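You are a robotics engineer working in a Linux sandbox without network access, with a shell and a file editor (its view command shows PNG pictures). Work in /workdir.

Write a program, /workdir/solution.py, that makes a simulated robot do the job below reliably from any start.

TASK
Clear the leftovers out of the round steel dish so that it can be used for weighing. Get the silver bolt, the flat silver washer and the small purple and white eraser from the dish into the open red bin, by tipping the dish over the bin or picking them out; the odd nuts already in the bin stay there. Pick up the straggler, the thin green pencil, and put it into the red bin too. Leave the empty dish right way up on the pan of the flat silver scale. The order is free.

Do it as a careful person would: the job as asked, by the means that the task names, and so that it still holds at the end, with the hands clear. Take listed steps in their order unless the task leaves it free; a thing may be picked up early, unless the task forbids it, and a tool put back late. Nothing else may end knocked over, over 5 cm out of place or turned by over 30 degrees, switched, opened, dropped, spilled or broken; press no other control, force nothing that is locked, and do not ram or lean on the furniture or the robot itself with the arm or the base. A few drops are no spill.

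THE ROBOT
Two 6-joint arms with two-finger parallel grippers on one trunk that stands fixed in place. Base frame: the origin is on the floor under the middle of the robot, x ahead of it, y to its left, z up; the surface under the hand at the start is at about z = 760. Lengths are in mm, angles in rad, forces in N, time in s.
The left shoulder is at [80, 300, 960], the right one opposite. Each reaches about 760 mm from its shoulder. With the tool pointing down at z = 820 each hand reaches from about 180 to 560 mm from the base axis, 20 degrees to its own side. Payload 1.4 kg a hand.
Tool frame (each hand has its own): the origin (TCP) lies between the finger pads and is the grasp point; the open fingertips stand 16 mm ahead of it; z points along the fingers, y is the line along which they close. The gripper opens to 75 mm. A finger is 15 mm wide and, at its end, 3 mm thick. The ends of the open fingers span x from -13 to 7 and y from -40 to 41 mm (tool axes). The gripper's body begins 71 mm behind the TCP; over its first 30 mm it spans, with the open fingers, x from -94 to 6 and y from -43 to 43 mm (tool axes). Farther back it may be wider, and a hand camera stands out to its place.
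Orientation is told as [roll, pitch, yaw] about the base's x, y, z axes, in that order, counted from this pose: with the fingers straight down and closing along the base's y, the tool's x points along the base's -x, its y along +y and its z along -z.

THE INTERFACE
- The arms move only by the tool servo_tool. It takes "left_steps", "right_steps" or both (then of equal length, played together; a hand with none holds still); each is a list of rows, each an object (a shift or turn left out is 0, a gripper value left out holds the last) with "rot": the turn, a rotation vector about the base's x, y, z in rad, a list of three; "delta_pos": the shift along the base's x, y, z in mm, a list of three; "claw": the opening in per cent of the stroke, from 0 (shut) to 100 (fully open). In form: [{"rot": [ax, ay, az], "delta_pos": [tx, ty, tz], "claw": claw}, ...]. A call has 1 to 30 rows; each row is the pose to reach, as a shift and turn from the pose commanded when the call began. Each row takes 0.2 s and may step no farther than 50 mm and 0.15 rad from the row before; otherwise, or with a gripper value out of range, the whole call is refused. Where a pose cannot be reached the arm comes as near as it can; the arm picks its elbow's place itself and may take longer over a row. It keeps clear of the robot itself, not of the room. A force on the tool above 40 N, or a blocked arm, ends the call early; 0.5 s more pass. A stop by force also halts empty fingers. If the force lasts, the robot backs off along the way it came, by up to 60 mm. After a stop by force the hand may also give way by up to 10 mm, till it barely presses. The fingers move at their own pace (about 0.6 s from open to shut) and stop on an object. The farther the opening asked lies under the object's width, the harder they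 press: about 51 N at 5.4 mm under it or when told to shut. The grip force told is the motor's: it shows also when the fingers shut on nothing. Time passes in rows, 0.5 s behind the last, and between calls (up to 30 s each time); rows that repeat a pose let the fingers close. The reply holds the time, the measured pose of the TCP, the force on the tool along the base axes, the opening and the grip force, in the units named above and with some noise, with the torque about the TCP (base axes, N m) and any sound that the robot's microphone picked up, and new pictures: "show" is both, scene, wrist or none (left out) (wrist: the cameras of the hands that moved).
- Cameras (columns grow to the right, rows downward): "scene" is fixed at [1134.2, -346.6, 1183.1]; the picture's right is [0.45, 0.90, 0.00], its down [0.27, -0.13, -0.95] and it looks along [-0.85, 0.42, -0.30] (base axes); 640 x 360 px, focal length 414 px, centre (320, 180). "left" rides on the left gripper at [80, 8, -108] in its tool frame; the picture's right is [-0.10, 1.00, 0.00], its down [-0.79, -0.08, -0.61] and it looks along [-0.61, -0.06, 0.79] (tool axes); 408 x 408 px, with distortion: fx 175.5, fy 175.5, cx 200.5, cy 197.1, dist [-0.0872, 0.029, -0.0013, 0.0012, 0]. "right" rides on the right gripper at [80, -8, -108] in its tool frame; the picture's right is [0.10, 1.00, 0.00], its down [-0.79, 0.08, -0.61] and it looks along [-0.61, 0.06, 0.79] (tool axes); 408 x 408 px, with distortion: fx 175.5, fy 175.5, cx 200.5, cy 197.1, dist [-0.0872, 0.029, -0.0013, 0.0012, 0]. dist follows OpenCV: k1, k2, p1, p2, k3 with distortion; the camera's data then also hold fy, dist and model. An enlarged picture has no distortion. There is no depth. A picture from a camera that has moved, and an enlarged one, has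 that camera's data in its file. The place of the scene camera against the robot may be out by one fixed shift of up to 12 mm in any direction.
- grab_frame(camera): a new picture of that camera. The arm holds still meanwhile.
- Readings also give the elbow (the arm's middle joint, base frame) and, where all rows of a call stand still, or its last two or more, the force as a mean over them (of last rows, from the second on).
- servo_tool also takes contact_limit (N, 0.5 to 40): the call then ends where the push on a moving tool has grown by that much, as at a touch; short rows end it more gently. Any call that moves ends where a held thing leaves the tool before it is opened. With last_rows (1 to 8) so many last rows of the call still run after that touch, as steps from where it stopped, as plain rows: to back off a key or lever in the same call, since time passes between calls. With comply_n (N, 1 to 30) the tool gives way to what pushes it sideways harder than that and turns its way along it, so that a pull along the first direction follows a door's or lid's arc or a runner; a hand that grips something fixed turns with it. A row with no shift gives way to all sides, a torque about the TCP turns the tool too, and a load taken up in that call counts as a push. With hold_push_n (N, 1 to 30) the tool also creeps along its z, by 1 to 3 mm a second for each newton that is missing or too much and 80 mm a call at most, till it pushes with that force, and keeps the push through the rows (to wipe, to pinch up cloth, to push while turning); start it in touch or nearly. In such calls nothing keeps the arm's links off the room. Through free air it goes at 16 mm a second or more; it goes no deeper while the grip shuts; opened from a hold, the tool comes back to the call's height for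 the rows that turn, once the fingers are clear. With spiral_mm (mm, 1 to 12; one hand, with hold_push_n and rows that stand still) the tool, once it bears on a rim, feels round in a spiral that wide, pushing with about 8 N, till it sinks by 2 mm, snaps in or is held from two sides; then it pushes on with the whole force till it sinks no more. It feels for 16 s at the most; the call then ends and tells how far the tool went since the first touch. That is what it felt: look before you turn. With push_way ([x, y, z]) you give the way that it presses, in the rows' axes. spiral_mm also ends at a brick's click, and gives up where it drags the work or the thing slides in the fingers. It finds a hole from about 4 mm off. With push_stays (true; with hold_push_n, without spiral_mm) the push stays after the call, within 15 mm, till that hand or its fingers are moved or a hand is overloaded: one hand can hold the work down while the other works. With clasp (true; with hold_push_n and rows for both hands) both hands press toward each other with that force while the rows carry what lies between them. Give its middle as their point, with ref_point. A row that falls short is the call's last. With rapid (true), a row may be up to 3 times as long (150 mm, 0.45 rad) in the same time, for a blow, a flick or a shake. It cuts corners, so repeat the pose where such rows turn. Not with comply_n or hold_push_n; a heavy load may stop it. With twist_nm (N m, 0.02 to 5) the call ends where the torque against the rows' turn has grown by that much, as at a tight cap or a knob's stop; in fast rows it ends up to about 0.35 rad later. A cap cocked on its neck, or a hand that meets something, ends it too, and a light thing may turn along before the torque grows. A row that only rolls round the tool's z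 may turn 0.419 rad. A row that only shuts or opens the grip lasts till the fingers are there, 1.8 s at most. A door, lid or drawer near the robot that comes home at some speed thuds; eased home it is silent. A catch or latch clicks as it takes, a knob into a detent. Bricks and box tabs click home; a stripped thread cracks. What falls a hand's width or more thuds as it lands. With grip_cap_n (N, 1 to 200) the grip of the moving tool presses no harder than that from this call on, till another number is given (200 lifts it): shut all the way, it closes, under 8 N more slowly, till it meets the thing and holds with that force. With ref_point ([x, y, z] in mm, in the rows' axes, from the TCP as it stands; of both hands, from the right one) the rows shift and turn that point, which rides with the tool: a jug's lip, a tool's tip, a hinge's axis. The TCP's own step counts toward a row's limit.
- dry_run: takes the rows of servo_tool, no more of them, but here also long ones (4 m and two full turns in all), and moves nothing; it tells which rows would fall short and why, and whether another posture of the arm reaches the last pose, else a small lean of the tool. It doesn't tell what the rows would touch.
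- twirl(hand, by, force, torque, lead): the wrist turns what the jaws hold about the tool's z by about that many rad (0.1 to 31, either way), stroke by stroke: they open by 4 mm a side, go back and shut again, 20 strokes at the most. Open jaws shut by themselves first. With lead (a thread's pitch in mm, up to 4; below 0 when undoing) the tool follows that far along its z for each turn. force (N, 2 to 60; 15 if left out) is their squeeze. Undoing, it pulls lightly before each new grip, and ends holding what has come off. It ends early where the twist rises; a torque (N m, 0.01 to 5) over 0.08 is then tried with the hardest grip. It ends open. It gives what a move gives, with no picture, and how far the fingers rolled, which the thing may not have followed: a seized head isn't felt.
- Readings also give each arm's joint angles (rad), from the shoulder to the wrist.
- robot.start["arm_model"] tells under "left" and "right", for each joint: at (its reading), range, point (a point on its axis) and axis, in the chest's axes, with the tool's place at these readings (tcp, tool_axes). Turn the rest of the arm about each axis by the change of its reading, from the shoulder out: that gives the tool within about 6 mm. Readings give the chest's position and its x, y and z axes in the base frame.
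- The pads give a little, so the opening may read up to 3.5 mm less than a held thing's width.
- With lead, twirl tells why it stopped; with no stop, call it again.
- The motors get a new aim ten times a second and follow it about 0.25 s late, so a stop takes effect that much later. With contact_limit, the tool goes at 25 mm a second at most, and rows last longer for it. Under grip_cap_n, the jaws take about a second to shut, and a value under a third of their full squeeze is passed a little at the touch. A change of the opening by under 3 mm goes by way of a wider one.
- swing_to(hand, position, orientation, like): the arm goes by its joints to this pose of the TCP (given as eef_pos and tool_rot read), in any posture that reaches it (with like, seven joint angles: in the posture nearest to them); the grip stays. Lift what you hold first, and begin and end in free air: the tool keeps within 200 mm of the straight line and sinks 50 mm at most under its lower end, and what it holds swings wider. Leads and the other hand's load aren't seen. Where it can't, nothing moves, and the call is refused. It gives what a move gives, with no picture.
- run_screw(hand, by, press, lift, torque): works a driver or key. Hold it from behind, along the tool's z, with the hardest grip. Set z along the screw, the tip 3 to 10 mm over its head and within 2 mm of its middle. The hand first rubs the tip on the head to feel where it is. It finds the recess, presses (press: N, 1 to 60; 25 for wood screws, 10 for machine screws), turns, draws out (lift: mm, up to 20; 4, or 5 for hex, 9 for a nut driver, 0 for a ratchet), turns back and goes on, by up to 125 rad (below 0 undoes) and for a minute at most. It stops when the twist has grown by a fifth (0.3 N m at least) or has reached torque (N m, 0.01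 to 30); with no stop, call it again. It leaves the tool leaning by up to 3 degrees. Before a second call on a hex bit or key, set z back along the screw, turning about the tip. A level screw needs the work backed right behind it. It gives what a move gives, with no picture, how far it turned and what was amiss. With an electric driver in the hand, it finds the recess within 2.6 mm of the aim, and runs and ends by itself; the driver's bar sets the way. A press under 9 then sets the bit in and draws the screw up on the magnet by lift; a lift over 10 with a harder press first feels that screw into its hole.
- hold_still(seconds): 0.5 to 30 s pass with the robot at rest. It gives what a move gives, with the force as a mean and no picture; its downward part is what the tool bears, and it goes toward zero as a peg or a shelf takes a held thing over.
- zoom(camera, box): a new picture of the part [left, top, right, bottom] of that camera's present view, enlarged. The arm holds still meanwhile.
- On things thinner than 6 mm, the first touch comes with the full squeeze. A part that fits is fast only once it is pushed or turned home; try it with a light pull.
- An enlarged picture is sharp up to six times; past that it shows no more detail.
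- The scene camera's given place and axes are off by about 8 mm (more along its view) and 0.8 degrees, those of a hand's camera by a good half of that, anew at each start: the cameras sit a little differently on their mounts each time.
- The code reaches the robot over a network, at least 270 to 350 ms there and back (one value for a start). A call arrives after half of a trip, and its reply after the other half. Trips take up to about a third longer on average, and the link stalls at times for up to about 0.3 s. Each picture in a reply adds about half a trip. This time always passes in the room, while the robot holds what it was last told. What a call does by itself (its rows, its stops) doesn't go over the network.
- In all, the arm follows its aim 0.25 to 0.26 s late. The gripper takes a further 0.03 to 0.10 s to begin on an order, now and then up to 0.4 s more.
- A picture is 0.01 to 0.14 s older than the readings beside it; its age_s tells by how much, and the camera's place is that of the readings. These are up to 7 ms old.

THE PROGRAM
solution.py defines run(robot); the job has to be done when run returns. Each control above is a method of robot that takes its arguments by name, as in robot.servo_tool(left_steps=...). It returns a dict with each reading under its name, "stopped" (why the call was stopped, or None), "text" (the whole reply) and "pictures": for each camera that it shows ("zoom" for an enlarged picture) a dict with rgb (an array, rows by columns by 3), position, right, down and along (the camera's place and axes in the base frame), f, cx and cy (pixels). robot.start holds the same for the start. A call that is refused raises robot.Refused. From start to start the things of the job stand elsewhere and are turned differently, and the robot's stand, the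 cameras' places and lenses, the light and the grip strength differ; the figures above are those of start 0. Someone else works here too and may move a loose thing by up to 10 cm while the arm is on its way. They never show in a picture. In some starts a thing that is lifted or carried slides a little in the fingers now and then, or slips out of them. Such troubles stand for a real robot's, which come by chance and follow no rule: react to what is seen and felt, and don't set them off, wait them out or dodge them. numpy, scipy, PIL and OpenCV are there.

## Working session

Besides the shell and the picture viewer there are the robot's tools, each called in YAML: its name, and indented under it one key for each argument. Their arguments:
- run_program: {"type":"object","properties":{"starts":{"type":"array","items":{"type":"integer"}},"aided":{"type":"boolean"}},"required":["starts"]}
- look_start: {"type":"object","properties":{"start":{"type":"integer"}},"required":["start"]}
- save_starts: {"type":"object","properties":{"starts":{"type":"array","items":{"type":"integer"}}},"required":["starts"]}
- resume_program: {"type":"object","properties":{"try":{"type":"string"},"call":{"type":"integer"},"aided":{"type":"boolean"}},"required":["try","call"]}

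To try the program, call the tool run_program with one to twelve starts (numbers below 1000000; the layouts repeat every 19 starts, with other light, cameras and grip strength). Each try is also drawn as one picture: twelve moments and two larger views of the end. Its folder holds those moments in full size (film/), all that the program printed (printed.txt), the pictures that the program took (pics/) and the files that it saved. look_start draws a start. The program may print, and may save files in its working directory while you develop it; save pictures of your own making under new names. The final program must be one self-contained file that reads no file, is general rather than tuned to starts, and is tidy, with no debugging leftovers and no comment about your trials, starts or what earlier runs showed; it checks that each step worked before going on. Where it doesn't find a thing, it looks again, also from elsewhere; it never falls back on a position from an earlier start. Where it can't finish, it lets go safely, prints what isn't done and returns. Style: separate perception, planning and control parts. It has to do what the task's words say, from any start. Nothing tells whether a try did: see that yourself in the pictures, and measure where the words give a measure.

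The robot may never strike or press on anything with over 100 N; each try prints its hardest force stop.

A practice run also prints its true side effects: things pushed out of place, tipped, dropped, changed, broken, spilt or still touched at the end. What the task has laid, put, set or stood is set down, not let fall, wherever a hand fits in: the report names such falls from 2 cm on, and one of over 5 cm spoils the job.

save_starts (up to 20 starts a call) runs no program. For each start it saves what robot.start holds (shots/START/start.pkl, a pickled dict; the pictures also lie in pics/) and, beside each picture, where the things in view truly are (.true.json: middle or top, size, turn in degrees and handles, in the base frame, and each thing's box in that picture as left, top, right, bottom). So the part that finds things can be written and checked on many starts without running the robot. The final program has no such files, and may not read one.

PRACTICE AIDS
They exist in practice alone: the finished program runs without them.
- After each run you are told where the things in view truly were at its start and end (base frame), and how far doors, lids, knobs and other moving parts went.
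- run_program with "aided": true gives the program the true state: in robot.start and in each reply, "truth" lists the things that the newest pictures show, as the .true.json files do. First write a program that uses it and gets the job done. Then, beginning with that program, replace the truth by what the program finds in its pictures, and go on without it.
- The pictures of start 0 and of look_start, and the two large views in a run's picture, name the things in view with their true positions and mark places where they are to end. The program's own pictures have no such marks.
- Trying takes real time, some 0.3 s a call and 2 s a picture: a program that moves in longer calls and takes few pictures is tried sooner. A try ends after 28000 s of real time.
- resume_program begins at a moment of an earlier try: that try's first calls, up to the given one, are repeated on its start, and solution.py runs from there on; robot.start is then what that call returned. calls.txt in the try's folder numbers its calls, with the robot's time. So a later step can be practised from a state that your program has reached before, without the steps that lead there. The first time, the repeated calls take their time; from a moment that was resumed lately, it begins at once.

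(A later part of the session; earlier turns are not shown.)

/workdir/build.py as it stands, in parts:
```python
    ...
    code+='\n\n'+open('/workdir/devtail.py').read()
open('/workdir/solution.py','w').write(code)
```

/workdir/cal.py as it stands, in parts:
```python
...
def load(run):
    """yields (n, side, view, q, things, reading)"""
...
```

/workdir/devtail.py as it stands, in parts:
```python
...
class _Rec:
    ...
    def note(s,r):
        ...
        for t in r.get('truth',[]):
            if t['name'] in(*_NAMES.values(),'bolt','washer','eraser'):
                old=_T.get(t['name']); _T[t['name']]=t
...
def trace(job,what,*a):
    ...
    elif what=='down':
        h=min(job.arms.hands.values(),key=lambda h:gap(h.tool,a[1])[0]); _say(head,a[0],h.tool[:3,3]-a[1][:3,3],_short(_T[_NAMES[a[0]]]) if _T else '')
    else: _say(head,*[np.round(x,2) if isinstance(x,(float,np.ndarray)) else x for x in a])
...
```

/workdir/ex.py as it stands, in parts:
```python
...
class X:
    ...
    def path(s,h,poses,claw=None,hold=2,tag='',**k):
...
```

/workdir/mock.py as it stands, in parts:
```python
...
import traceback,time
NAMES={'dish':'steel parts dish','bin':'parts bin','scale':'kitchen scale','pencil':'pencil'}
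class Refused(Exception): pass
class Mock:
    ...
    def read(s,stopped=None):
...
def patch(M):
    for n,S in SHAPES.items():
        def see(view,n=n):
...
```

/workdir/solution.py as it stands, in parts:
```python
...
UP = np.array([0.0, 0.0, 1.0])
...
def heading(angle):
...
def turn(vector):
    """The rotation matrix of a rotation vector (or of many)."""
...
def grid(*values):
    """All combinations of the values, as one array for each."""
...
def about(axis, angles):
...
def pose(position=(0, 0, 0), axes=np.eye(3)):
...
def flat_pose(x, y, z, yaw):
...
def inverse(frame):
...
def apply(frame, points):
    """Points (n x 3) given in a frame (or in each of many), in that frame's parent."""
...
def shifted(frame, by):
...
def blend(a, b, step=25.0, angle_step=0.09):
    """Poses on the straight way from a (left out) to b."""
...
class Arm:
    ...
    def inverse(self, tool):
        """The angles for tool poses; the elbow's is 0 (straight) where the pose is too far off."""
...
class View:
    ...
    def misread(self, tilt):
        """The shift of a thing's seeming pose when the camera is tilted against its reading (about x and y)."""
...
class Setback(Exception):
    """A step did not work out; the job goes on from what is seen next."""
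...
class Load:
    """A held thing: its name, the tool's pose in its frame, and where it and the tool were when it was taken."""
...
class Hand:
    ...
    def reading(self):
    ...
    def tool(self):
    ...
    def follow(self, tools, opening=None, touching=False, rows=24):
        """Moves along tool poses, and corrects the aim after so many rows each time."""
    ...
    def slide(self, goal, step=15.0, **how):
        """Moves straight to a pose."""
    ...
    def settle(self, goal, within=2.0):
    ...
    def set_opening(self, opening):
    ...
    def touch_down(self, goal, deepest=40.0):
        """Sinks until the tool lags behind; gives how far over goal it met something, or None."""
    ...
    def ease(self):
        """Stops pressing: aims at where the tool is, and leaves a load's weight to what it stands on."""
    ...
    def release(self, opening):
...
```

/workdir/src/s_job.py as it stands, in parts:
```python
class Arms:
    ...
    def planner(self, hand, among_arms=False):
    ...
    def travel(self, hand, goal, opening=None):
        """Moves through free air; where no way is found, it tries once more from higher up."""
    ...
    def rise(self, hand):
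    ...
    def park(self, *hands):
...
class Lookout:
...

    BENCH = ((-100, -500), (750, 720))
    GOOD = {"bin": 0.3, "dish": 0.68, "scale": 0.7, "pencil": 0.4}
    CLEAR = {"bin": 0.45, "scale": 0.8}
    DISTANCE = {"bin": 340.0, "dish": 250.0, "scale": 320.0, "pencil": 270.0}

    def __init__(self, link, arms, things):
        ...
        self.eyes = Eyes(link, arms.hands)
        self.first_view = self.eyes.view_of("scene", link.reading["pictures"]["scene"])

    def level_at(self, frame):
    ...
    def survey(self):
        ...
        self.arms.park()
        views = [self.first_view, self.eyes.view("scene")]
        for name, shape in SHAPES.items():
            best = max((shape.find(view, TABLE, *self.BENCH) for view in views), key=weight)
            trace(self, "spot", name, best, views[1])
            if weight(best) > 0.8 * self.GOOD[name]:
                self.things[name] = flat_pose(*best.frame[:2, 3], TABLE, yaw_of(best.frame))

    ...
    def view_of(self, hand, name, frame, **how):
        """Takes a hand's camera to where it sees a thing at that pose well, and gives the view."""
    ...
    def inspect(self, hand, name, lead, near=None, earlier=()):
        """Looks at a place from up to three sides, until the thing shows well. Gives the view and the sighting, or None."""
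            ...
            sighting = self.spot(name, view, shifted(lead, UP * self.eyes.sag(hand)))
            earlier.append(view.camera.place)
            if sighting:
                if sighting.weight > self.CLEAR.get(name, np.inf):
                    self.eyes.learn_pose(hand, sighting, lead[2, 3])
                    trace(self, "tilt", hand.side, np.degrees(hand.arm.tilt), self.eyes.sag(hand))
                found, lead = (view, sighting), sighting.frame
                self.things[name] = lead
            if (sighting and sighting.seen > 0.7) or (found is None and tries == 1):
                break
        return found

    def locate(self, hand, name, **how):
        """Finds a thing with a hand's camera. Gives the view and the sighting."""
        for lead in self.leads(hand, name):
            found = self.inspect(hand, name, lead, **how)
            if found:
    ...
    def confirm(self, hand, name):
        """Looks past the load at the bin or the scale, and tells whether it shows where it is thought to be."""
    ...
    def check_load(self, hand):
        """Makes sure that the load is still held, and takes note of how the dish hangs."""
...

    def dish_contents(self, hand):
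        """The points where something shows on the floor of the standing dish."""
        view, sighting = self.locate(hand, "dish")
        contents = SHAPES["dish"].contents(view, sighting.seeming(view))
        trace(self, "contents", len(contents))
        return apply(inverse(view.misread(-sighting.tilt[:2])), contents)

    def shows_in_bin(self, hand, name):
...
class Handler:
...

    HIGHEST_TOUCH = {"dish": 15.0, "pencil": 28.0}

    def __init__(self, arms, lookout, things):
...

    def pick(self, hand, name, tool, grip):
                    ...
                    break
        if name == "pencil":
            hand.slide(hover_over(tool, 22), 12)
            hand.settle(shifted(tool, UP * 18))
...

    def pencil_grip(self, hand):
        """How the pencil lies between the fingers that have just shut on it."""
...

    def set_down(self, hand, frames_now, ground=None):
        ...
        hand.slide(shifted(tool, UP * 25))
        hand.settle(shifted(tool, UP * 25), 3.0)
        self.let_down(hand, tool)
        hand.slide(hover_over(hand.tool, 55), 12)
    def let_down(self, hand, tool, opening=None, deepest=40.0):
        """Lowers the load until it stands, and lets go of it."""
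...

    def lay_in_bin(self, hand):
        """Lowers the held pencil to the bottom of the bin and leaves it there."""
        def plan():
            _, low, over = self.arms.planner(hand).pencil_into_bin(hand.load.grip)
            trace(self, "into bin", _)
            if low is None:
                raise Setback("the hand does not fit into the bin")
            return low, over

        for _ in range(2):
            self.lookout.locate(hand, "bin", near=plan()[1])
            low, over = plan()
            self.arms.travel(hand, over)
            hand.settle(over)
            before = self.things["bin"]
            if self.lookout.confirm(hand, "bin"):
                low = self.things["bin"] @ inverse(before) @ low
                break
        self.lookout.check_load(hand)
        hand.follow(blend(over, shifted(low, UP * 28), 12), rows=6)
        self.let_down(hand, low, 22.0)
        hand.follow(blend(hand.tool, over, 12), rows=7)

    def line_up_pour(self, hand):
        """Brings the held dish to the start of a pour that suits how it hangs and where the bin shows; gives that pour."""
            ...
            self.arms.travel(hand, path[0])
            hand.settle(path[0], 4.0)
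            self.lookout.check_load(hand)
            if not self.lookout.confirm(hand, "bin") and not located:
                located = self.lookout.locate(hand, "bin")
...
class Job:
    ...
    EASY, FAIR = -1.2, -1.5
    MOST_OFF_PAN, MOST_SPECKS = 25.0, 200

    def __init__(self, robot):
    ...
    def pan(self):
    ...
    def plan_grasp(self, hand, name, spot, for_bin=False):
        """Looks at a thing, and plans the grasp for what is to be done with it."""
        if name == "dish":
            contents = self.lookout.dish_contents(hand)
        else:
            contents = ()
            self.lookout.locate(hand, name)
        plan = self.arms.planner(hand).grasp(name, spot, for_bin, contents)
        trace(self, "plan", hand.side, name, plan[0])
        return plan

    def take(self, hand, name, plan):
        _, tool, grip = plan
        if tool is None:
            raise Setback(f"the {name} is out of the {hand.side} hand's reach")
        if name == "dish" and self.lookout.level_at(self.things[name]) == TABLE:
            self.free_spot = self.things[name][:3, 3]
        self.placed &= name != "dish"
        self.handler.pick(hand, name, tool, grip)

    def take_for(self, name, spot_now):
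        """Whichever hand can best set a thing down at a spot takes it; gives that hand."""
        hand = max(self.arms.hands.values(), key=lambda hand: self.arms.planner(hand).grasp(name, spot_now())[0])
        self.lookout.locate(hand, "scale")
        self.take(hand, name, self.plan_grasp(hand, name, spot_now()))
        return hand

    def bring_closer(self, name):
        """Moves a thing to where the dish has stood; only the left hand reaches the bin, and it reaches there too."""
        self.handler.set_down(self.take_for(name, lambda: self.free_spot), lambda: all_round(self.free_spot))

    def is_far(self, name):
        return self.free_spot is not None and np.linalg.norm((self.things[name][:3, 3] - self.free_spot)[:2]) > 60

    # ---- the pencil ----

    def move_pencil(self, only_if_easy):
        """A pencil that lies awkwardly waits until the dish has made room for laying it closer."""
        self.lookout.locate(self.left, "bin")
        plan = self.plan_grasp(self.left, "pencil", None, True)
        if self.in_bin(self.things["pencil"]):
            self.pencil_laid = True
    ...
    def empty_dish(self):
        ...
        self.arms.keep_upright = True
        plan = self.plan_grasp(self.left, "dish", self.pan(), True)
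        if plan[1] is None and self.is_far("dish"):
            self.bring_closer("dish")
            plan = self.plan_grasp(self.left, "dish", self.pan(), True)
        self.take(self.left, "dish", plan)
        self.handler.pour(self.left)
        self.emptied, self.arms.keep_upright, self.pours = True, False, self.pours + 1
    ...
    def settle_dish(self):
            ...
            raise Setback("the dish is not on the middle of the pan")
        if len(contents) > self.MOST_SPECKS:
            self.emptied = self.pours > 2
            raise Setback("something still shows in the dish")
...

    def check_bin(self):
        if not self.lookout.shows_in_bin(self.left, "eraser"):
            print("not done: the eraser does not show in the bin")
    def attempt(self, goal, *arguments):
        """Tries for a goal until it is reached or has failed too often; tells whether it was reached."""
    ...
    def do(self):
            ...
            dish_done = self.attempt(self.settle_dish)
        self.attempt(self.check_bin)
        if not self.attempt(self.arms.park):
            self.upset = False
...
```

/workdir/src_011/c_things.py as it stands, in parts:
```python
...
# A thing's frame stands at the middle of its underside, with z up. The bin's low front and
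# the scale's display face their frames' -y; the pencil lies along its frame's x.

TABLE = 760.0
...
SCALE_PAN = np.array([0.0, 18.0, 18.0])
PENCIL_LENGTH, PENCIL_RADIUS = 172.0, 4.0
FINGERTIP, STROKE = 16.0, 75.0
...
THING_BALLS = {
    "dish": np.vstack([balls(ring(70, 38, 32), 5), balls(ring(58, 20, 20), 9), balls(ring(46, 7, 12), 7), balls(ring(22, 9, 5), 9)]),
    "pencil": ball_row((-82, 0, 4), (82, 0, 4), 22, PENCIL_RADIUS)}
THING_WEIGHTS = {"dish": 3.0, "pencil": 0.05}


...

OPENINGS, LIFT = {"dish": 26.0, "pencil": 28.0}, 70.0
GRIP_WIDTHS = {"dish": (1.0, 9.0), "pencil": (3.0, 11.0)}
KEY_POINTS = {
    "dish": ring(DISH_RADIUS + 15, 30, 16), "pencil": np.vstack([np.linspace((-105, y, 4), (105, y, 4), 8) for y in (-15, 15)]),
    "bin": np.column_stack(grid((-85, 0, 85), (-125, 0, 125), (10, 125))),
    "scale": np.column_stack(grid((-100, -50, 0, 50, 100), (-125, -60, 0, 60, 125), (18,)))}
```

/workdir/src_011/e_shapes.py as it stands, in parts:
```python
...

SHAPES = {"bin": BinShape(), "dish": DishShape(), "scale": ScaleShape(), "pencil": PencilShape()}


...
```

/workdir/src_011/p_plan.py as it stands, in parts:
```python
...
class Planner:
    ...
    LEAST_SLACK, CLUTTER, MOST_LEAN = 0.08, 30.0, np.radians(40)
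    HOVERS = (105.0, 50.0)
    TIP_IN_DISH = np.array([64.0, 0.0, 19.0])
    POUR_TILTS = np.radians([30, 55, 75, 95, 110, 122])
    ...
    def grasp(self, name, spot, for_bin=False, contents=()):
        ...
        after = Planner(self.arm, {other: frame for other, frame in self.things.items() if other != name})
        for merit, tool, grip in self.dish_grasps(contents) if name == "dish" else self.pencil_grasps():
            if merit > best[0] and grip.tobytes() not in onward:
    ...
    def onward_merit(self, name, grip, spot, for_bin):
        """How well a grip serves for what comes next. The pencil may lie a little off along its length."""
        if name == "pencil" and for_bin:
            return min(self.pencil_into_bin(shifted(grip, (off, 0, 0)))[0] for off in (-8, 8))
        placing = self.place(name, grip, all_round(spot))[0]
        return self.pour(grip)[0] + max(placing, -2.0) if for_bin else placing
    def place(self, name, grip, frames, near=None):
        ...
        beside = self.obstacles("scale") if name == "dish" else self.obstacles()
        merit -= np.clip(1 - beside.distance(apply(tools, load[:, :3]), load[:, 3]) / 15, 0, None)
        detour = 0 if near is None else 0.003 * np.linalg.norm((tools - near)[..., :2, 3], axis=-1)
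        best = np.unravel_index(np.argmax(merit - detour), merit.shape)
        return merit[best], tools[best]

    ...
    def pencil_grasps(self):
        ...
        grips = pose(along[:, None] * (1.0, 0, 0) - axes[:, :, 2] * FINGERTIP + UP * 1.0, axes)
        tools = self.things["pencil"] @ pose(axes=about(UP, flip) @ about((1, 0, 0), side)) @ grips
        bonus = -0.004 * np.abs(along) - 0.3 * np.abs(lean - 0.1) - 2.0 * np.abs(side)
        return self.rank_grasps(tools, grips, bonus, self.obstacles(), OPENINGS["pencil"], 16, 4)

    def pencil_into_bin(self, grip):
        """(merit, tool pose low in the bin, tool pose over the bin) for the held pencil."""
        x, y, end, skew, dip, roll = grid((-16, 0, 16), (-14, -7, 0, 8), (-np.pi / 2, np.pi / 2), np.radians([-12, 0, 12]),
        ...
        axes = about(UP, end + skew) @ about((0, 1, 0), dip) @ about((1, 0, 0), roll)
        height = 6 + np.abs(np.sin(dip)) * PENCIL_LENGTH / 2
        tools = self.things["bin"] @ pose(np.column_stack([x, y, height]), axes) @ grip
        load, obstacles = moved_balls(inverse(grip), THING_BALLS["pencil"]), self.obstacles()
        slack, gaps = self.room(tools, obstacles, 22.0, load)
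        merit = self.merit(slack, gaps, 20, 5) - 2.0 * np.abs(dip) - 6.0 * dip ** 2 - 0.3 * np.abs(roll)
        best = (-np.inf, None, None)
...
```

```bash
cd /workdir; cp -r src src_012; python - <<'E'
def sub(p,old,new):
    s=open(p).read(); assert s.count(old)==1,(p,old,s.count(old)); open(p,'w').write(s.replace(old,new))
p='src/c_things.py'
sub(p,'''# the scale's display face their frames' -y; the pencil lies along its frame's x.
''','''# the scale's display face their frames' -y. A part is the bolt, the washer or the eraser once it
# has got onto the bench; it lies along its frame's x, and so does the pencil.
''')
sub(p,'''    "pencil": ball_row((-82, 0, 4), (82, 0, 4), 22, PENCIL_RADIUS)}
THING_WEIGHTS = {"dish": 3.0, "pencil": 0.05}
''','''    "pencil": ball_row((-82, 0, 4), (82, 0, 4), 22, PENCIL_RADIUS), "part": ball_row((-24, 0, 9), (24, 0, 9), 5, 9)}
THING_WEIGHTS = {"dish": 3.0, "pencil": 0.05, "part": 0.2}
''')
sub(p,'''OPENINGS, LIFT = {"dish": 26.0, "pencil": 28.0}, 70.0
GRIP_WIDTHS = {"dish": (1.0, 9.0), "pencil": (3.0, 11.0)}
''','''OPENINGS, LIFT = {"dish": 26.0, "pencil": 28.0, "part": 46.0}, 70.0
OPENINGS_IN_BIN = {"pencil": 22.0, "part": 36.0}
GRIP_WIDTHS = {"dish": (1.0, 9.0), "pencil": (3.0, 11.0), "part": (3.0, 30.0)}
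''')
sub(p,'''    "bin": np.column_stack(grid((-85''','''    "part": ring(70, 5, 12), "bin": np.column_stack(grid((-85''')
sub('src/c_things.py','PENCIL_LENGTH, PENCIL_RADIUS = 172.0, 4.0','PENCIL_RADIUS = 4.0')

p='src/p_plan.py'
sub(p,'''if name == "dish" else self.pencil_grasps():''','''if name == "dish" else self.lying_grasps(name):''')
sub(p,'''        """How well a grip serves for what comes next. The pencil may lie a little off along its length."""
        if name == "pencil" and for_bin:
            return min(self.pencil_into_bin(shifted(grip, (off, 0, 0)))[0] for off in (-8, 8))
''','''        """How well a grip serves for what comes next. A lying thing may be a little off along its length."""
        if name != "dish" and for_bin:
            return min(self.into_bin(name, shifted(grip, (off, 0, 0)))[0] for off in (-8, 8))
''')
sub(p,'''        merit -= np.clip(1 - beside.distance(apply(tools, load[:, :3]), load[:, 3]) / 15, 0, None)
''','''        merit -= np.clip(1 - beside.distance(apply(tools, load[:, :3]), load[:, 3]) / 15, 0, None)
        leverage = THING_WEIGHTS[name] * np.linalg.norm(frames[:, :2, 3] - self.arm.base[:2], axis=-1)
        merit -= np.maximum(leverage - self.EASY_LEVERAGE, 0) / 150
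''')
sub(p,'''    HOVERS = (105.0, 50.0)
''','''    HOVERS, EASY_LEVERAGE = (105.0, 50.0), 2000.0
''')
sub(p,'''    # ---- the pencil ----

    def pencil_grasps(self):
        """The ranked ways to pinch the lying pencil."""
        along, flip, lean, side = grid((-30, -15, 0, 15, 30), (0, np.pi), np.radians([-20, -10, 0, 10, 20, 30, 40]),
                                       np.radians([-12, 0, 12]))
''','''    # ---- the pencil and stray parts ----

    def lying_grasps(self, name):
        """The ranked ways to pinch a thing that lies on the bench."""
        along, flip, lean, side = grid((-30, -15, 0, 15, 30) if name == "pencil" else (0,), (0, np.pi),
                                       np.radians([-20, -10, 0, 10, 20, 30, 40]), np.radians([-12, 0, 12]))
''')
sub(p,'''tools = self.things["pencil"] @ pose(axes''','''tools = self.things[name] @ pose(axes''')
sub(p,'''self.obstacles(), OPENINGS["pencil"], 16, 4)''','''self.obstacles(), OPENINGS[name], 16, 4)''')
sub(p,'''    def pencil_into_bin(self, grip):
        """(merit, tool pose low in the bin, tool pose over the bin) for the held pencil."""''','''    def into_bin(self, name, grip):
        """(merit, tool pose low in the bin, tool pose over the bin) for the held thing."""''')
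sub(p,'''np.abs(np.sin(dip)) * PENCIL_LENGTH / 2''','''np.abs(np.sin(dip)) * THING_BALLS[name][:, 0].max()''')
sub(p,'''THING_BALLS["pencil"]), self.obstacles()
        slack, gaps = self.room(tools, obstacles, 22.0, load)''','''THING_BALLS[name]), self.obstacles()
        slack, gaps = self.room(tools, obstacles, OPENINGS_IN_BIN[name], load)''')
sub(p,'''obstacles, 22.0, load)
                value''','''obstacles, OPENINGS_IN_BIN[name], load)
                value''')

p='src/s_job.py'
sub(p,'''"scale": 0.7, "pencil": 0.4}''','''"scale": 0.7, "pencil": 0.4, "part": 0.5}''')
sub(p,'''"scale": 320.0, "pencil": 270.0}
''','''"scale": 320.0, "pencil": 270.0, "part": 230.0}
    MOST_SPECKS, STRAY_RANGE = 200, 230.0
''')
sub(p,'''        self.first_view = self.eyes.view_of("scene", link.reading["pictures"]["scene"])
''','''        self.first_views = [self.eyes.view_of("scene", link.reading["pictures"]["scene"])]
''')
sub(p,'''        views = [self.first_view, self.eyes.view("scene")]
        for name, shape in SHAPES.items():
            best = max((shape.find(view, TABLE, *self.BENCH) for view in views), key=weight)
            trace(self, "spot", name, best, views[1])
''','''        self.first_views.append(self.eyes.view("scene"))
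        for name in ("bin", "dish", "scale", "pencil"):
            best = max((SHAPES[name].find(view, TABLE, *self.BENCH) for view in self.first_views), key=weight)
            trace(self, "spot", name, best, self.first_views[-1])
''')
sub(p,'''    def dish_contents(self, hand):
        """The points where something shows on the floor of the standing dish."""
        view, sighting = self.locate(hand, "dish")
        contents = SHAPES["dish"].contents(view, sighting.seeming(view))
        trace(self, "contents", len(contents))
        return apply(inverse(view.misread(-sighting.tilt[:2])), contents)
''','''    def dish_contents(self, hand, earlier=()):
        """The view, and the points where it shows something on the floor of the standing dish."""
        view, sighting = self.locate(hand, "dish", earlier=earlier)
        contents = SHAPES["dish"].contents(view, sighting.seeming(view))
        trace(self, "contents", len(contents))
        return view, apply(inverse(view.misread(-sighting.tilt[:2])), contents)

    def shows_in_dish(self, hand):
        """Whether something shows in the dish from three sides; what the steel mirrors changes with the side."""
        earlier = []
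        for _ in range(3):
            view, contents = self.dish_contents(hand, earlier)
            if len(contents) <= self.MOST_SPECKS:
                return False
            earlier.append(view.camera.place)
        return True
''')
sub(p,'''            earlier.append(view.camera.place)
        return False


class Handler:''','''            earlier.append(view.camera.place)
        return False

    def find_stray(self, hand, dish_spot):
        """Whether a part has turned up on the bench, near the dish's way to the bin; takes note of its pose."""
        self.arms.park()
        way = np.linspace(dish_spot, self.things["bin"][:3, 3], 6)
        solids = [apply(self.things[name], KEY_POINTS[name]) for name in ("bin", "scale", "dish") if name in self.things]
        leads = newcomers(self.first_views[-1], self.eyes.view("scene"), solids)
        leads = [lead for lead in leads if np.linalg.norm(way - lead, axis=1).min() < self.STRAY_RANGE]
        trace(self, "leads", np.array(leads))
        return any(self.inspect(hand, "part", pose(lead)) for lead in leads[:4])


class Handler:''')
sub(p,'''    HIGHEST_TOUCH = {"dish": 15.0, "pencil": 28.0}
''','''    HIGHEST_TOUCH = {"dish": 15.0, "pencil": 28.0, "part": 28.0}
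    LEAST_RIM_HELD = 11.0
''')
s=open(p).read()
a=s.index('        if name == "pencil":\n            hand.slide(hover_over(tool, 22), 12)'); b=s.index("    def pencil_grip")
s=s[:a]+'''        if name == "dish":
            hand.settle(hover_over(tool, 34), 3.0)
            hand.slide(hover_over(tool, 8), 8)
        else:
            hand.slide(hover_over(tool, 22), 12)
            hand.settle(shifted(tool, UP * 18))
        self.pinch(hand, name, tool)
        if name == "pencil":
            grip = self.pencil_grip(hand)
        hand.load, hand.bearing = Load(name, grip, self.things.pop(name), hand.tool), True
        hand.slide(shifted(tool, UP * LIFT), 12)
        self.check_grip(hand)

    def pinch(self, hand, name, tool):
        """Sinks until the fingers touch, and shuts them. On the bench they keep touching, to grip as deep as they can."""
        met = hand.touch_down(tool)
        trace(self, "down", name, tool)
        if met is None or met > self.HIGHEST_TOUCH[name]:
            raise Setback(f"the fingers did not come down beside the {name}")
        if name == "dish":
            hand.ease()
        hand.set_opening(0)
        trace(self, "shut", name, hand.width)
        if not GRIP_WIDTHS[name][0] < hand.width < GRIP_WIDTHS[name][1]:
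            hand.release(OPENINGS[name])
            raise Setback(f"the fingers missed the {name}")

    def check_grip(self, hand):
        """Makes sure that the load is held well enough to go on; a dish that has slid to its brim is gripped anew."""
        self.lookout.check_load(hand)
        if hand.load.name == "dish" and apply(hand.load.grip, [(0, 0, FINGERTIP)])[0, 2] > DISH_HEIGHT - self.LEAST_RIM_HELD:
            raise Setback("the dish has slid in the fingers")

'''+s[b:]
a=s.index("    def lay_in_bin"); b=s.index("    def line_up_pour")
s=s[:a]+'''    def lay_in_bin(self, hand):
        """Lowers the load to the bottom of the bin and leaves it there."""
        name = hand.load.name
        for located in (False, True):
            bin_frame = self.things["bin"]
            _, low, over = self.arms.planner(hand).into_bin(name, hand.load.grip)
            trace(self, "into bin", _)
            if low is None:
                raise Setback("the hand does not fit into the bin")
            self.arms.travel(hand, over)
            hand.settle(over, 12.0)
            if self.lookout.confirm(hand, "bin") or located:
                break
            self.lookout.locate(hand, "bin", near=over)
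        low, over = self.things["bin"] @ inverse(bin_frame) @ np.array([low, over])
        self.lookout.check_load(hand)
        hand.follow(blend(over, shifted(low, UP * 40), 18))
        hand.slide(shifted(low, UP * 24), 8)
        self.let_down(hand, low, OPENINGS_IN_BIN[name])
        hand.follow(blend(hand.tool, over, 12), rows=7)

'''+s[b:]
open(p,'w').write(s)
sub(p,'''            hand.settle(path[0], 4.0)
            self.lookout.check_load(hand)
''','''            hand.settle(path[0], 4.0)
            self.check_grip(hand)
''')
sub(p,'''        hand.settle(shifted(tool, UP * 25), 3.0)
''','''        hand.settle(shifted(tool, UP * np.clip(hand.tool[2, 3] - tool[2, 3], 10, 25)), 3.0)
''')
sub(p,'''    MOST_OFF_PAN, MOST_SPECKS = 25.0, 200
''','''    MOST_OFF_PAN = 25.0
''')
sub(p,'''            contents = self.lookout.dish_contents(hand)
        else:''','''            _, contents = self.lookout.dish_contents(hand)
        else:''')
sub(p,'''        plan = self.plan_grasp(self.left, "dish", self.pan(), True)
        if plan[1] is None and self.is_far("dish"):
            self.bring_closer("dish")
            plan = self.plan_grasp(self.left, "dish", self.pan(), True)
        self.take(self.left, "dish", plan)
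''','''        if self.placed:
            self.bring_closer("dish")
        self.take(self.left, "dish", self.plan_grasp(self.left, "dish", self.pan(), True))
''')
sub(p,'''        contents = self.lookout.dish_contents(hand)
        off_pan''','''        leftovers = self.lookout.shows_in_dish(hand)
        off_pan''')
sub(p,'''        if len(contents) > self.MOST_SPECKS:
''','''        if leftovers:
''')
sub(p,'''    def check_bin(self):
''','''    def gather_strays(self):
        """Puts parts that have got onto the bench into the bin."""
        for _ in range(4):
            if self.free_spot is None or not self.lookout.find_stray(self.left, self.free_spot):
                return
            self.take(self.left, "part", self.arms.planner(self.left).grasp("part", None, True))
            self.handler.lay_in_bin(self.left)
        raise Setback("a part still lies on the bench")

    def check_bin(self):
''')
sub(p,'''        self.attempt(self.check_bin)
''','''        if not self.attempt(self.gather_strays):
            print("not done: a part lies on the bench")
        self.attempt(self.check_bin)
''')
p='src/e_shapes.py'
sub(p,'''SHAPES = {"bin": BinShape(), "dish": DishShape(), "scale": ScaleShape(), "pencil": PencilShape()}
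''','''class PartShape(Shape):
    """A bolt, washer or eraser shows as a small lone patch, silver or purple, on the plain bench."""


SHAPES = {"bin": BinShape(), "dish": DishShape(), "scale": ScaleShape(), "pencil": PencilShape(), "part": PartShape()}


def newcomers(before, now, solids):
    return []
''')
E
grep -n "is_far\|bring_closer" src/s_job.py
cat > spilltail.py <<'E'

# dev only: tip the dish low over its own spot, so that the parts land on the bench
_pour=Handler.pour
def _spill(self,hand):
    Handler.pour=_pour
    o=hand.load.origin; lip=turn(UP*SPILL_AT)@np.array([DISH_RADIUS,0,DISH_HEIGHT]); best=None
    for toward in np.radians(np.arange(0,360,10)):
      for at in np.radians([110,140,180,220,250]):
        lip=DISH_RADIUS*heading(at)+UP*DISH_HEIGHT; tilts=np.radians(np.arange(20,81,5.))
        R=about(UP,toward)@about((0,1,0),tilts)@about(UP,-at); aim=o[:3,3]+UP*(15+42*np.cos(tilts))[:,None]-heading(toward)*25
        tools=pose(aim-R@lip,R)@hand.load.grip; sl,g=self.arms.planner(hand).room(tools,self.arms.planner(hand).obstacles(),3.,hand.load.balls)
        v=min(sl.min(),.3)*100+min(g.min(),30)-3*np.abs(hand.arm.inverse(tools[0])-hand.angles).max()
        if best is None or v>best[0]: best=(v,tools)
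    tools=best[1]; self.arms.travel(hand,shifted(tools[0],UP*40)); hand.follow(tools,rows=7); hand.follow(tools[-1:].repeat(3,axis=0)); self.arms.keep_upright=False; self.arms.rise(hand)
SPILL_AT=0
Handler.pour=_spill
E
python - <<'E'
s=open('/workdir/build.py').read()
if 'extra' not in s:
    s=s.replace("open('/workdir/solution.py','w')","for extra in sys.argv[2:]: code+=open(extra).read()\nopen('/workdir/solution.py','w')"); open('/workdir/build.py','w').write(s)
E
cat > truthpart.py <<'E'

# dev only: parts from the truth
def _true_parts():
    b=_T['parts bin']; B=flat_pose(*b['centre'][:2],760,np.radians(b['yaw']))
    F=[flat_pose(*_T[n]['centre'][:2],760,np.radians(_T[n]['yaw']+0)) for n in('bolt','eraser','washer') if _T[n]['centre'][2]<775]
    return [f for f in F if np.any(np.abs(inverse(B)@f)[:2,3]>BIN_SIZE[:2]/2)]
def newcomers(before,now,solids): return [f[:3,3] for f in _true_parts()]
def _near(view,c):
    return Sighting(min(_true_parts(),key=lambda f:np.linalg.norm(f[:2,3]-c)),1.,1.)
SHAPES['part'].find=lambda view,h,lo,hi:_near(view,(lo+hi)/2)
SHAPES['part'].near=lambda view,g:_near(view,g[:2,3])
E
sed -i "s/'pencil':'pencil'}$/'pencil':'pencil','part':'none'}/; s/_short(_T\[_NAMES\[a\[0\]\]\]) if _T else ''/_short(_T[_NAMES[a[0]]]) if _NAMES[a[0]] in _T else ''/; s/if t\['name'\] in(\*_NAMES.values(),'bolt','washer','eraser'):/if t['name'] in(*_NAMES.values(),'bolt','washer','eraser') and 'centre' in t:/" devtail.py; grep -n "_NAMES" devtail.py | cut -c1-150; sed -i "s/for n,S in SHAPES.items():/for n,S in list(SHAPES.items())[:4]:/" mock.py; ./pm.sh none 0 18
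```

```text
464:    def bring_closer(self, name):
468:    def is_far(self, name):
480:            if plan[0] < self.FAIR and self.placed and self.is_far("pencil"):
481:                self.bring_closer("pencil")
503:            self.bring_closer("dish")
3:_NAMES={'dish':'steel parts dish','bin':'parts bin','scale':'kitchen scale','pencil':'pencil','part':'none'}
13:            if t['name'] in(*_NAMES.values(),'bolt','washer','eraser') and 'centre' in t:
27:        name,sg,view=a; t=_T.get(_NAMES[name]); o=''
33:        d=inverse(a[2])@a[1]; tip=apply(a[2],[(0,0,16)])[0]; _say(head,'%.2f r%.0f h%.0f'%(a[0],np.hypot(*tip[:2]),tip[2]),np.degrees(turn_vector(d
35:        h=min(job.arms.hands.values(),key=lambda h:gap(h.tool,a[1])[0]); _say(head,a[0],h.tool[:3,3]-a[1][:3,3],_short(_T[_NAMES[a[0]]]) if _NAMES[
0 ok 154s/8 
2 ok 188s/8 
4 ok 155s/14 
6 ok 158s/8 
8 ok 277s/10 
10 ok 156s/11 
12 ok 228s/21 [('fall pencil 17', 1)]
14 ok 161s/13 [('fall pencil 17', 1)]
16 ok 193s/15 [('fall pencil 17', 1)]
18 ok 163s/11 
1 ok 158s/9 
3 ok 160s/6 
5 ok 195s/8 
7 ok 154s/12 
9 ok 158s/11 [('fall pencil 17', 1)]
11 ok 164s/9 
13 ok 156s/15 
15 ok 152s/14 
17 ok 269s/19 [('fall pencil 17', 1)]
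```

```bash
cd /workdir && ls && ls src && wc -l src/* && cat build.py
```

```text
__pycache__
build.py
cal.py
dbg.py
dev.py
devtail.py
dishfits.pkl
ex.py
lib.py
mock.py
pics
pm.sh
ref.pkl
runs
shots
solution.py
spilltail.py
src
src_010
src_011
src_012
start0
t1.py
t10.py
t11.py
t12.py
t13.py
t14.py
t15.py
t16.py
t17.py
t18.py
t19.py
t2.py
t20.py
t21.py
t22.py
t23.py
t24.py
t25.py
t26.py
t27.py
t28.py
t29.py
t3.py
t30.py
t31.py
t32.py
t33.py
t34.py
t35.py
t36.py
t37.py
t38.py
t39.py
t4.py
t40.py
t41.py
t5.py
t6.py
t7.py
t8.py
t9.py
tr.py
truthpart.py
v
vv.py
a_head.py
b_geom.py
c_things.py
d_view.py
e_shapes.py
f_eyes.py
p_plan.py
r_control.py
s_job.py
    13 src/a_head.py
   172 src/b_geom.py
    68 src/c_things.py
   170 src/d_view.py
   387 src/e_shapes.py
    53 src/f_eyes.py
   331 src/p_plan.py
   156 src/r_control.py
   585 src/s_job.py
  1935 total
"""build.py dev|final : concatenate src into solution.py"""
import glob,re,sys
code=''.join(open(f).read() for f in sorted(glob.glob('/workdir/src/[a-y]_*.py')))
if sys.argv[1]=='final':
    code=re.sub(r'(?m)^ *trace\(self, .*\n','',code)
else:
    code+='\n\n'+open('/workdir/devtail.py').read()
for extra in sys.argv[2:]: code+=open(extra).read()
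open('/workdir/solution.py','w').write(code)
```

```bash
cd /workdir && cat src/a_*.py src/b_*.py src/c_*.py
```

```text
"""Empty the steel dish and the stray pencil into the red bin, and stand the dish on the scale.

Parts: geometry and kinematics, perception, planning, control, and the job itself.
Lengths are in mm and angles in rad. A pose is a 4 x 4 matrix in the base frame.
"""
import itertools

import cv2
import numpy as np
from scipy import ndimage
from scipy.spatial.transform import Rotation

HANDS = ("left", "right")


# ======================================================================================
# Geometry and kinematics
# ======================================================================================

UP = np.array([0.0, 0.0, 1.0])
TOOL_DOWN = np.diag([-1.0, 1.0, -1.0])


def unit(v):
    v = np.asarray(v, float)
    return v / np.maximum(np.linalg.norm(v, axis=-1, keepdims=True), 1e-9)


def wrap(angle):
    return (angle + np.pi) % (2 * np.pi) - np.pi


def heading(angle):
    return np.stack([np.cos(angle), np.sin(angle), np.zeros_like(angle, float)], axis=-1)


def turn(vector):
    """The rotation matrix of a rotation vector (or of many)."""
    vector = np.asarray(vector, float)
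    return Rotation.from_rotvec(vector.reshape(-1, 3)).as_matrix().reshape(vector.shape + (3,))


def grid(*values):
    """All combinations of the values, as one array for each."""
    return [a.ravel() for a in np.meshgrid(*[np.asarray(v, float) for v in values], indexing="ij")]


def about(axis, angles):
    return turn(np.asarray(axis, float) * np.asarray(angles, float)[..., None])


def turn_vector(matrix):
    return Rotation.from_matrix(matrix).as_rotvec()


def pose(position=(0, 0, 0), axes=np.eye(3)):
    position, axes = np.asarray(position, float), np.asarray(axes, float)
    out = np.zeros(np.broadcast_shapes(position.shape[:-1], axes.shape[:-2]) + (4, 4))
    out[..., :3, :3], out[..., :3, 3], out[..., 3, 3] = axes, position, 1.0
    return out


def flat_pose(x, y, z, yaw):
    return pose((x, y, z), turn(UP * yaw))


def yaw_of(frame):
    return np.arctan2(frame[..., 1, 0], frame[..., 0, 0])


def inverse(frame):
    back = np.swapaxes(frame[..., :3, :3], -1, -2)
    return pose(-(back @ frame[..., :3, 3:])[..., 0], back)


def apply(frame, points):
    """Points (n x 3) given in a frame (or in each of many), in that frame's parent."""
    return np.asarray(points, float) @ np.swapaxes(frame[..., :3, :3], -1, -2) + frame[..., None, :3, 3]


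def shifted(frame, by):
    out = np.array(frame, float)
    out[..., :3, 3] += by
    return out


def gap(a, b):
    """The distance and the angle between two poses."""
    return np.linalg.norm(a[:3, 3] - b[:3, 3]), np.linalg.norm(turn_vector(b[:3, :3] @ a[:3, :3].T))


def blend(a, b, step=25.0, angle_step=0.09):
    """Poses on the straight way from a (left out) to b."""
    distance, angle = gap(a, b)
    count = max(1, int(np.ceil(max(distance / step, angle / angle_step))))
    share = np.arange(1, count + 1)[:, None] / count
    spin = turn_vector(b[:3, :3] @ a[:3, :3].T)
    return pose(a[:3, 3] + share * (b[:3, 3] - a[:3, 3]), turn(share * spin) @ a[:3, :3])


class Arm:
    """Closed-form kinematics of one arm, built from the robot's own arm model.

    Its angles are: swing about the vertical, pitch of the upper arm, of the forearm and of the
    wrist (each against the link before), sideways bend of the wrist, and roll of the hand.
    The hand is truly turned against its reading by tilt, given as if the arm pointed ahead.
    """

    JOINTS = [0, 1, 3, 4, 5, 6]

    def __init__(self, model, chest):
        point = np.array(model["point"])[self.JOINTS] + chest
        axis = np.array(model["axis"])[self.JOINTS]
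        tool = pose(np.array(model["tcp"]) + chest, np.array(model["tool_axes"]).T)
        wrist = point[5] + axis[5] * np.dot(point[4] - point[5], axis[5])
        self.base = np.array([point[0, 0], point[0, 1], point[1, 2]])
        self.shoulder_out = np.linalg.norm(point[1, :2] - point[0, :2])
        self.links = [np.linalg.norm(b - a) for a, b in zip(point[1:4], [point[2], point[3], wrist])]
        self.wrist_in_tool = apply(inverse(tool), wrist[None])[0]
        self.tilt = np.zeros(3)
        now = self.inverse(tool)
        side = heading(now[0] + np.pi / 2)
        wrist_link = unit(wrist - point[3])
        own_axes = np.array([UP, side, side, side, np.cross(wrist_link, side), tool[:3, 2]])
        self.sign = np.sign(np.sum(own_axes * axis, axis=1))
        self.zero = now - self.sign * np.array(model["at"])[self.JOINTS]
        self.limits = np.sort(self.zero[:, None] + self.sign[:, None] * np.array(model["range"])[self.JOINTS], axis=1)

    def swung(self, tool):
        """The turn about the vertical from straight ahead to where the tool is."""
        away = tool[..., :3, 3] - self.base
        return about(UP, np.arctan2(away[..., 1], away[..., 0]))

    def true_pose(self, reading):
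        return pose(reading[..., :3, 3], turn(self.swung(reading) @ self.tilt) @ reading[..., :3, :3])

    def reading_for(self, tool):
        return pose(tool[..., :3, 3], turn(self.swung(tool) @ -self.tilt) @ tool[..., :3, :3])

    def inverse(self, tool):
        """The angles for tool poses; the elbow's is 0 (straight) where the pose is too far off."""
        tool = self.reading_for(tool)
        wrist = tool[..., :3, :3] @ self.wrist_in_tool + tool[..., :3, 3] - self.base
        swing = np.arctan2(wrist[..., 1], wrist[..., 0])
        out, side = heading(swing), heading(swing + np.pi / 2)
        x, z = tool[..., :3, 0], tool[..., :3, 2]
        bend = np.arcsin(np.clip(np.sum(z * side, -1), -1, 1))
        pitch = np.arctan2(np.sum(z * out, -1), z[..., 2]) % (2 * np.pi)
        upper, fore, last = self.links
        ahead = np.hypot(wrist[..., 0], wrist[..., 1]) - self.shoulder_out - last * np.sin(pitch)
        above = wrist[..., 2] - last * np.cos(pitch)
        elbow = np.arccos(np.clip((ahead ** 2 + above ** 2 - upper ** 2 - fore ** 2) / (2 * upper * fore), -1, 1))
        shoulder = np.arctan2(ahead, above) - np.arctan2(fore * np.sin(elbow), upper + fore * np.cos(elbow))
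        x_rest = np.cos(pitch)[..., None] * out - np.sin(pitch)[..., None] * UP
        roll = np.arctan2(np.sum(np.cross(x_rest, x) * z, -1), np.sum(x_rest * x, -1))
        return np.stack([swing, shoulder, elbow, wrap(pitch - shoulder - elbow), bend, roll], axis=-1)

    def joints(self, q):
        """The places of the shoulder, the elbow, the wrist's first joint and the wrist's middle."""
        out = heading(q[..., 0])
        places = [self.base + self.shoulder_out * out]
        for length, pitch in zip(self.links, np.moveaxis(np.cumsum(q[..., 1:4], axis=-1), -1, 0)):
            places.append(places[-1] + length * (np.sin(pitch)[..., None] * out + np.cos(pitch)[..., None] * UP))
        return places

    def link_balls(self, q):
        """The centres and radii of balls that fill the links from the elbow to the wrist."""
        _, elbow, first, wrist = self.joints(q)
        motor = wrist + 68 * np.cross(unit(wrist - first), heading(q[..., 0] + np.pi / 2))
        centres = [elbow + share * (first - elbow) for share in (0, 0.3, 0.55, 0.8, 1)] + [wrist, motor]
        return np.stack(centres, axis=-2), np.array([50, 32, 32, 35, 46, 38, 38.0])

    def forward(self, q):
        out, side = heading(q[..., 0]), heading(q[..., 0] + np.pi / 2)
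        pitch, bend, roll = np.sum(q[..., 1:4], axis=-1)[..., None], q[..., 4:5], q[..., 5:6]
        z = np.cos(bend) * (np.sin(pitch) * out + np.cos(pitch) * UP) + np.sin(bend) * side
        x_rest = np.cos(pitch) * out - np.sin(pitch) * UP
        x = np.cos(roll) * x_rest + np.sin(roll) * np.cross(z, x_rest)
        axes = np.stack([x, np.cross(z, x), z], axis=-1)
        return self.true_pose(pose(self.joints(q)[3] - axes @ self.wrist_in_tool, axes))

    def slack(self, q):
        """How far the angles stay from their limits, from a straight elbow and from a locked wrist."""
        to_limit = np.minimum(q - self.limits[:, 0], self.limits[:, 1] - q).min(axis=-1)
        return np.minimum(to_limit, np.minimum(q[..., 2] - 0.32, 1.5 - np.abs(q[..., 4])))


# ======================================================================================
# What the things and the hand are like
# ======================================================================================
# A thing's frame stands at the middle of its underside, with z up. The bin's low front and
# the scale's display face their frames' -y. A part is the bolt, the washer or the eraser once it
# has got onto the bench; it lies along its frame's x, and so does the pencil.

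TABLE = 760.0
DISH_RADIUS, DISH_HEIGHT = 74.0, 42.0
DISH_FLOOR_RADIUS, DISH_FLOOR = 61.0, 13.0
DISH_FLARE = np.radians(18)
DISH_WALL = np.array([-np.sin(DISH_FLARE), 0, -np.cos(DISH_FLARE)])
BIN_SIZE = np.array([150.0, 235.0, 125.0])
BIN_FRONT, BIN_WALL, BIN_TAPER = 66.0, 6.0, 4.0
SCALE_SIZE = np.array([170.0, 220.0, 18.0])
SCALE_PAN = np.array([0.0, 18.0, 18.0])
PENCIL_RADIUS = 4.0
FINGERTIP, STROKE = 16.0, 75.0


def ring(radius, height, count):
    return radius * heading(np.arange(count) * 2 * np.pi / count) + UP * height


def balls(points, radius):
    return np.column_stack([points, np.full(len(points), float(radius))])


def ball_row(a, b, count, radius):
    return balls(np.linspace(a, b, count), radius)


def finger_balls(opening):
    """Balls (x, y, z, radius) that fill both fingers, in the tool frame."""
    rows = []
    for z, back, radius, count in ((13, -7, 3, 3), (4, -15, 3.5, 4), (-6, -23, 4.5, 4), (-17, -31, 6, 4),
                                   (-30, -40, 8.5, 4), (-46, -55, 12, 4), (-60, -80, 13, 6)):
        for side in (-1, 1):
            y = side * (opening / 2 + radius)
            rows.append(ball_row((7 - radius, y, z), (back, y, z), count, radius))
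    return np.vstack(rows)


PALM_BALLS = np.vstack(
    [ball_row((-4, y, -73), (-84, y, -73), 6, 12) for y in (-36, 36)]
    + [ball_row((x, -18, -73), (x, 18, -73), 3, 12) for x in (-4, -84)]
    + [ball_row((-44, 0, -105), (-44, 0, -165), 3, 33), balls([(-80, 0, -100)], 18)])
CAMERA_BALLS = np.vstack([ball_row((0, 0, -125), (70, 0, -120), 6, 12), balls([(88, -7, -118), (88, 7, -118)], 18)])
BODY_BALLS = np.vstack([PALM_BALLS, CAMERA_BALLS])
THING_BALLS = {
    "dish": np.vstack([balls(ring(70, 38, 32), 5), balls(ring(58, 20, 20), 9), balls(ring(46, 7, 12), 7), balls(ring(22, 9, 5), 9)]),
    "pencil": ball_row((-82, 0, 4), (82, 0, 4), 22, PENCIL_RADIUS), "part": ball_row((-24, 0, 9), (24, 0, 9), 5, 9)}
THING_WEIGHTS = {"dish": 3.0, "pencil": 0.05, "part": 0.2}


def moved_balls(frame, shape):
    return np.column_stack([apply(frame, shape[:, :3]), shape[:, 3]])


OPENINGS, LIFT = {"dish": 26.0, "pencil": 28.0, "part": 46.0}, 70.0
OPENINGS_IN_BIN = {"pencil": 22.0, "part": 36.0}
GRIP_WIDTHS = {"dish": (1.0, 9.0), "pencil": (3.0, 11.0), "part": (3.0, 30.0)}
KEY_POINTS = {
    "dish": ring(DISH_RADIUS + 15, 30, 16), "pencil": np.vstack([np.linspace((-105, y, 4), (105, y, 4), 8) for y in (-15, 15)]),
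    "part": ring(70, 5, 12), "bin": np.column_stack(grid((-85, 0, 85), (-125, 0, 125), (10, 125))),
    "scale": np.column_stack(grid((-100, -50, 0, 50, 100), (-125, -60, 0, 60, 125), (18,)))}
```

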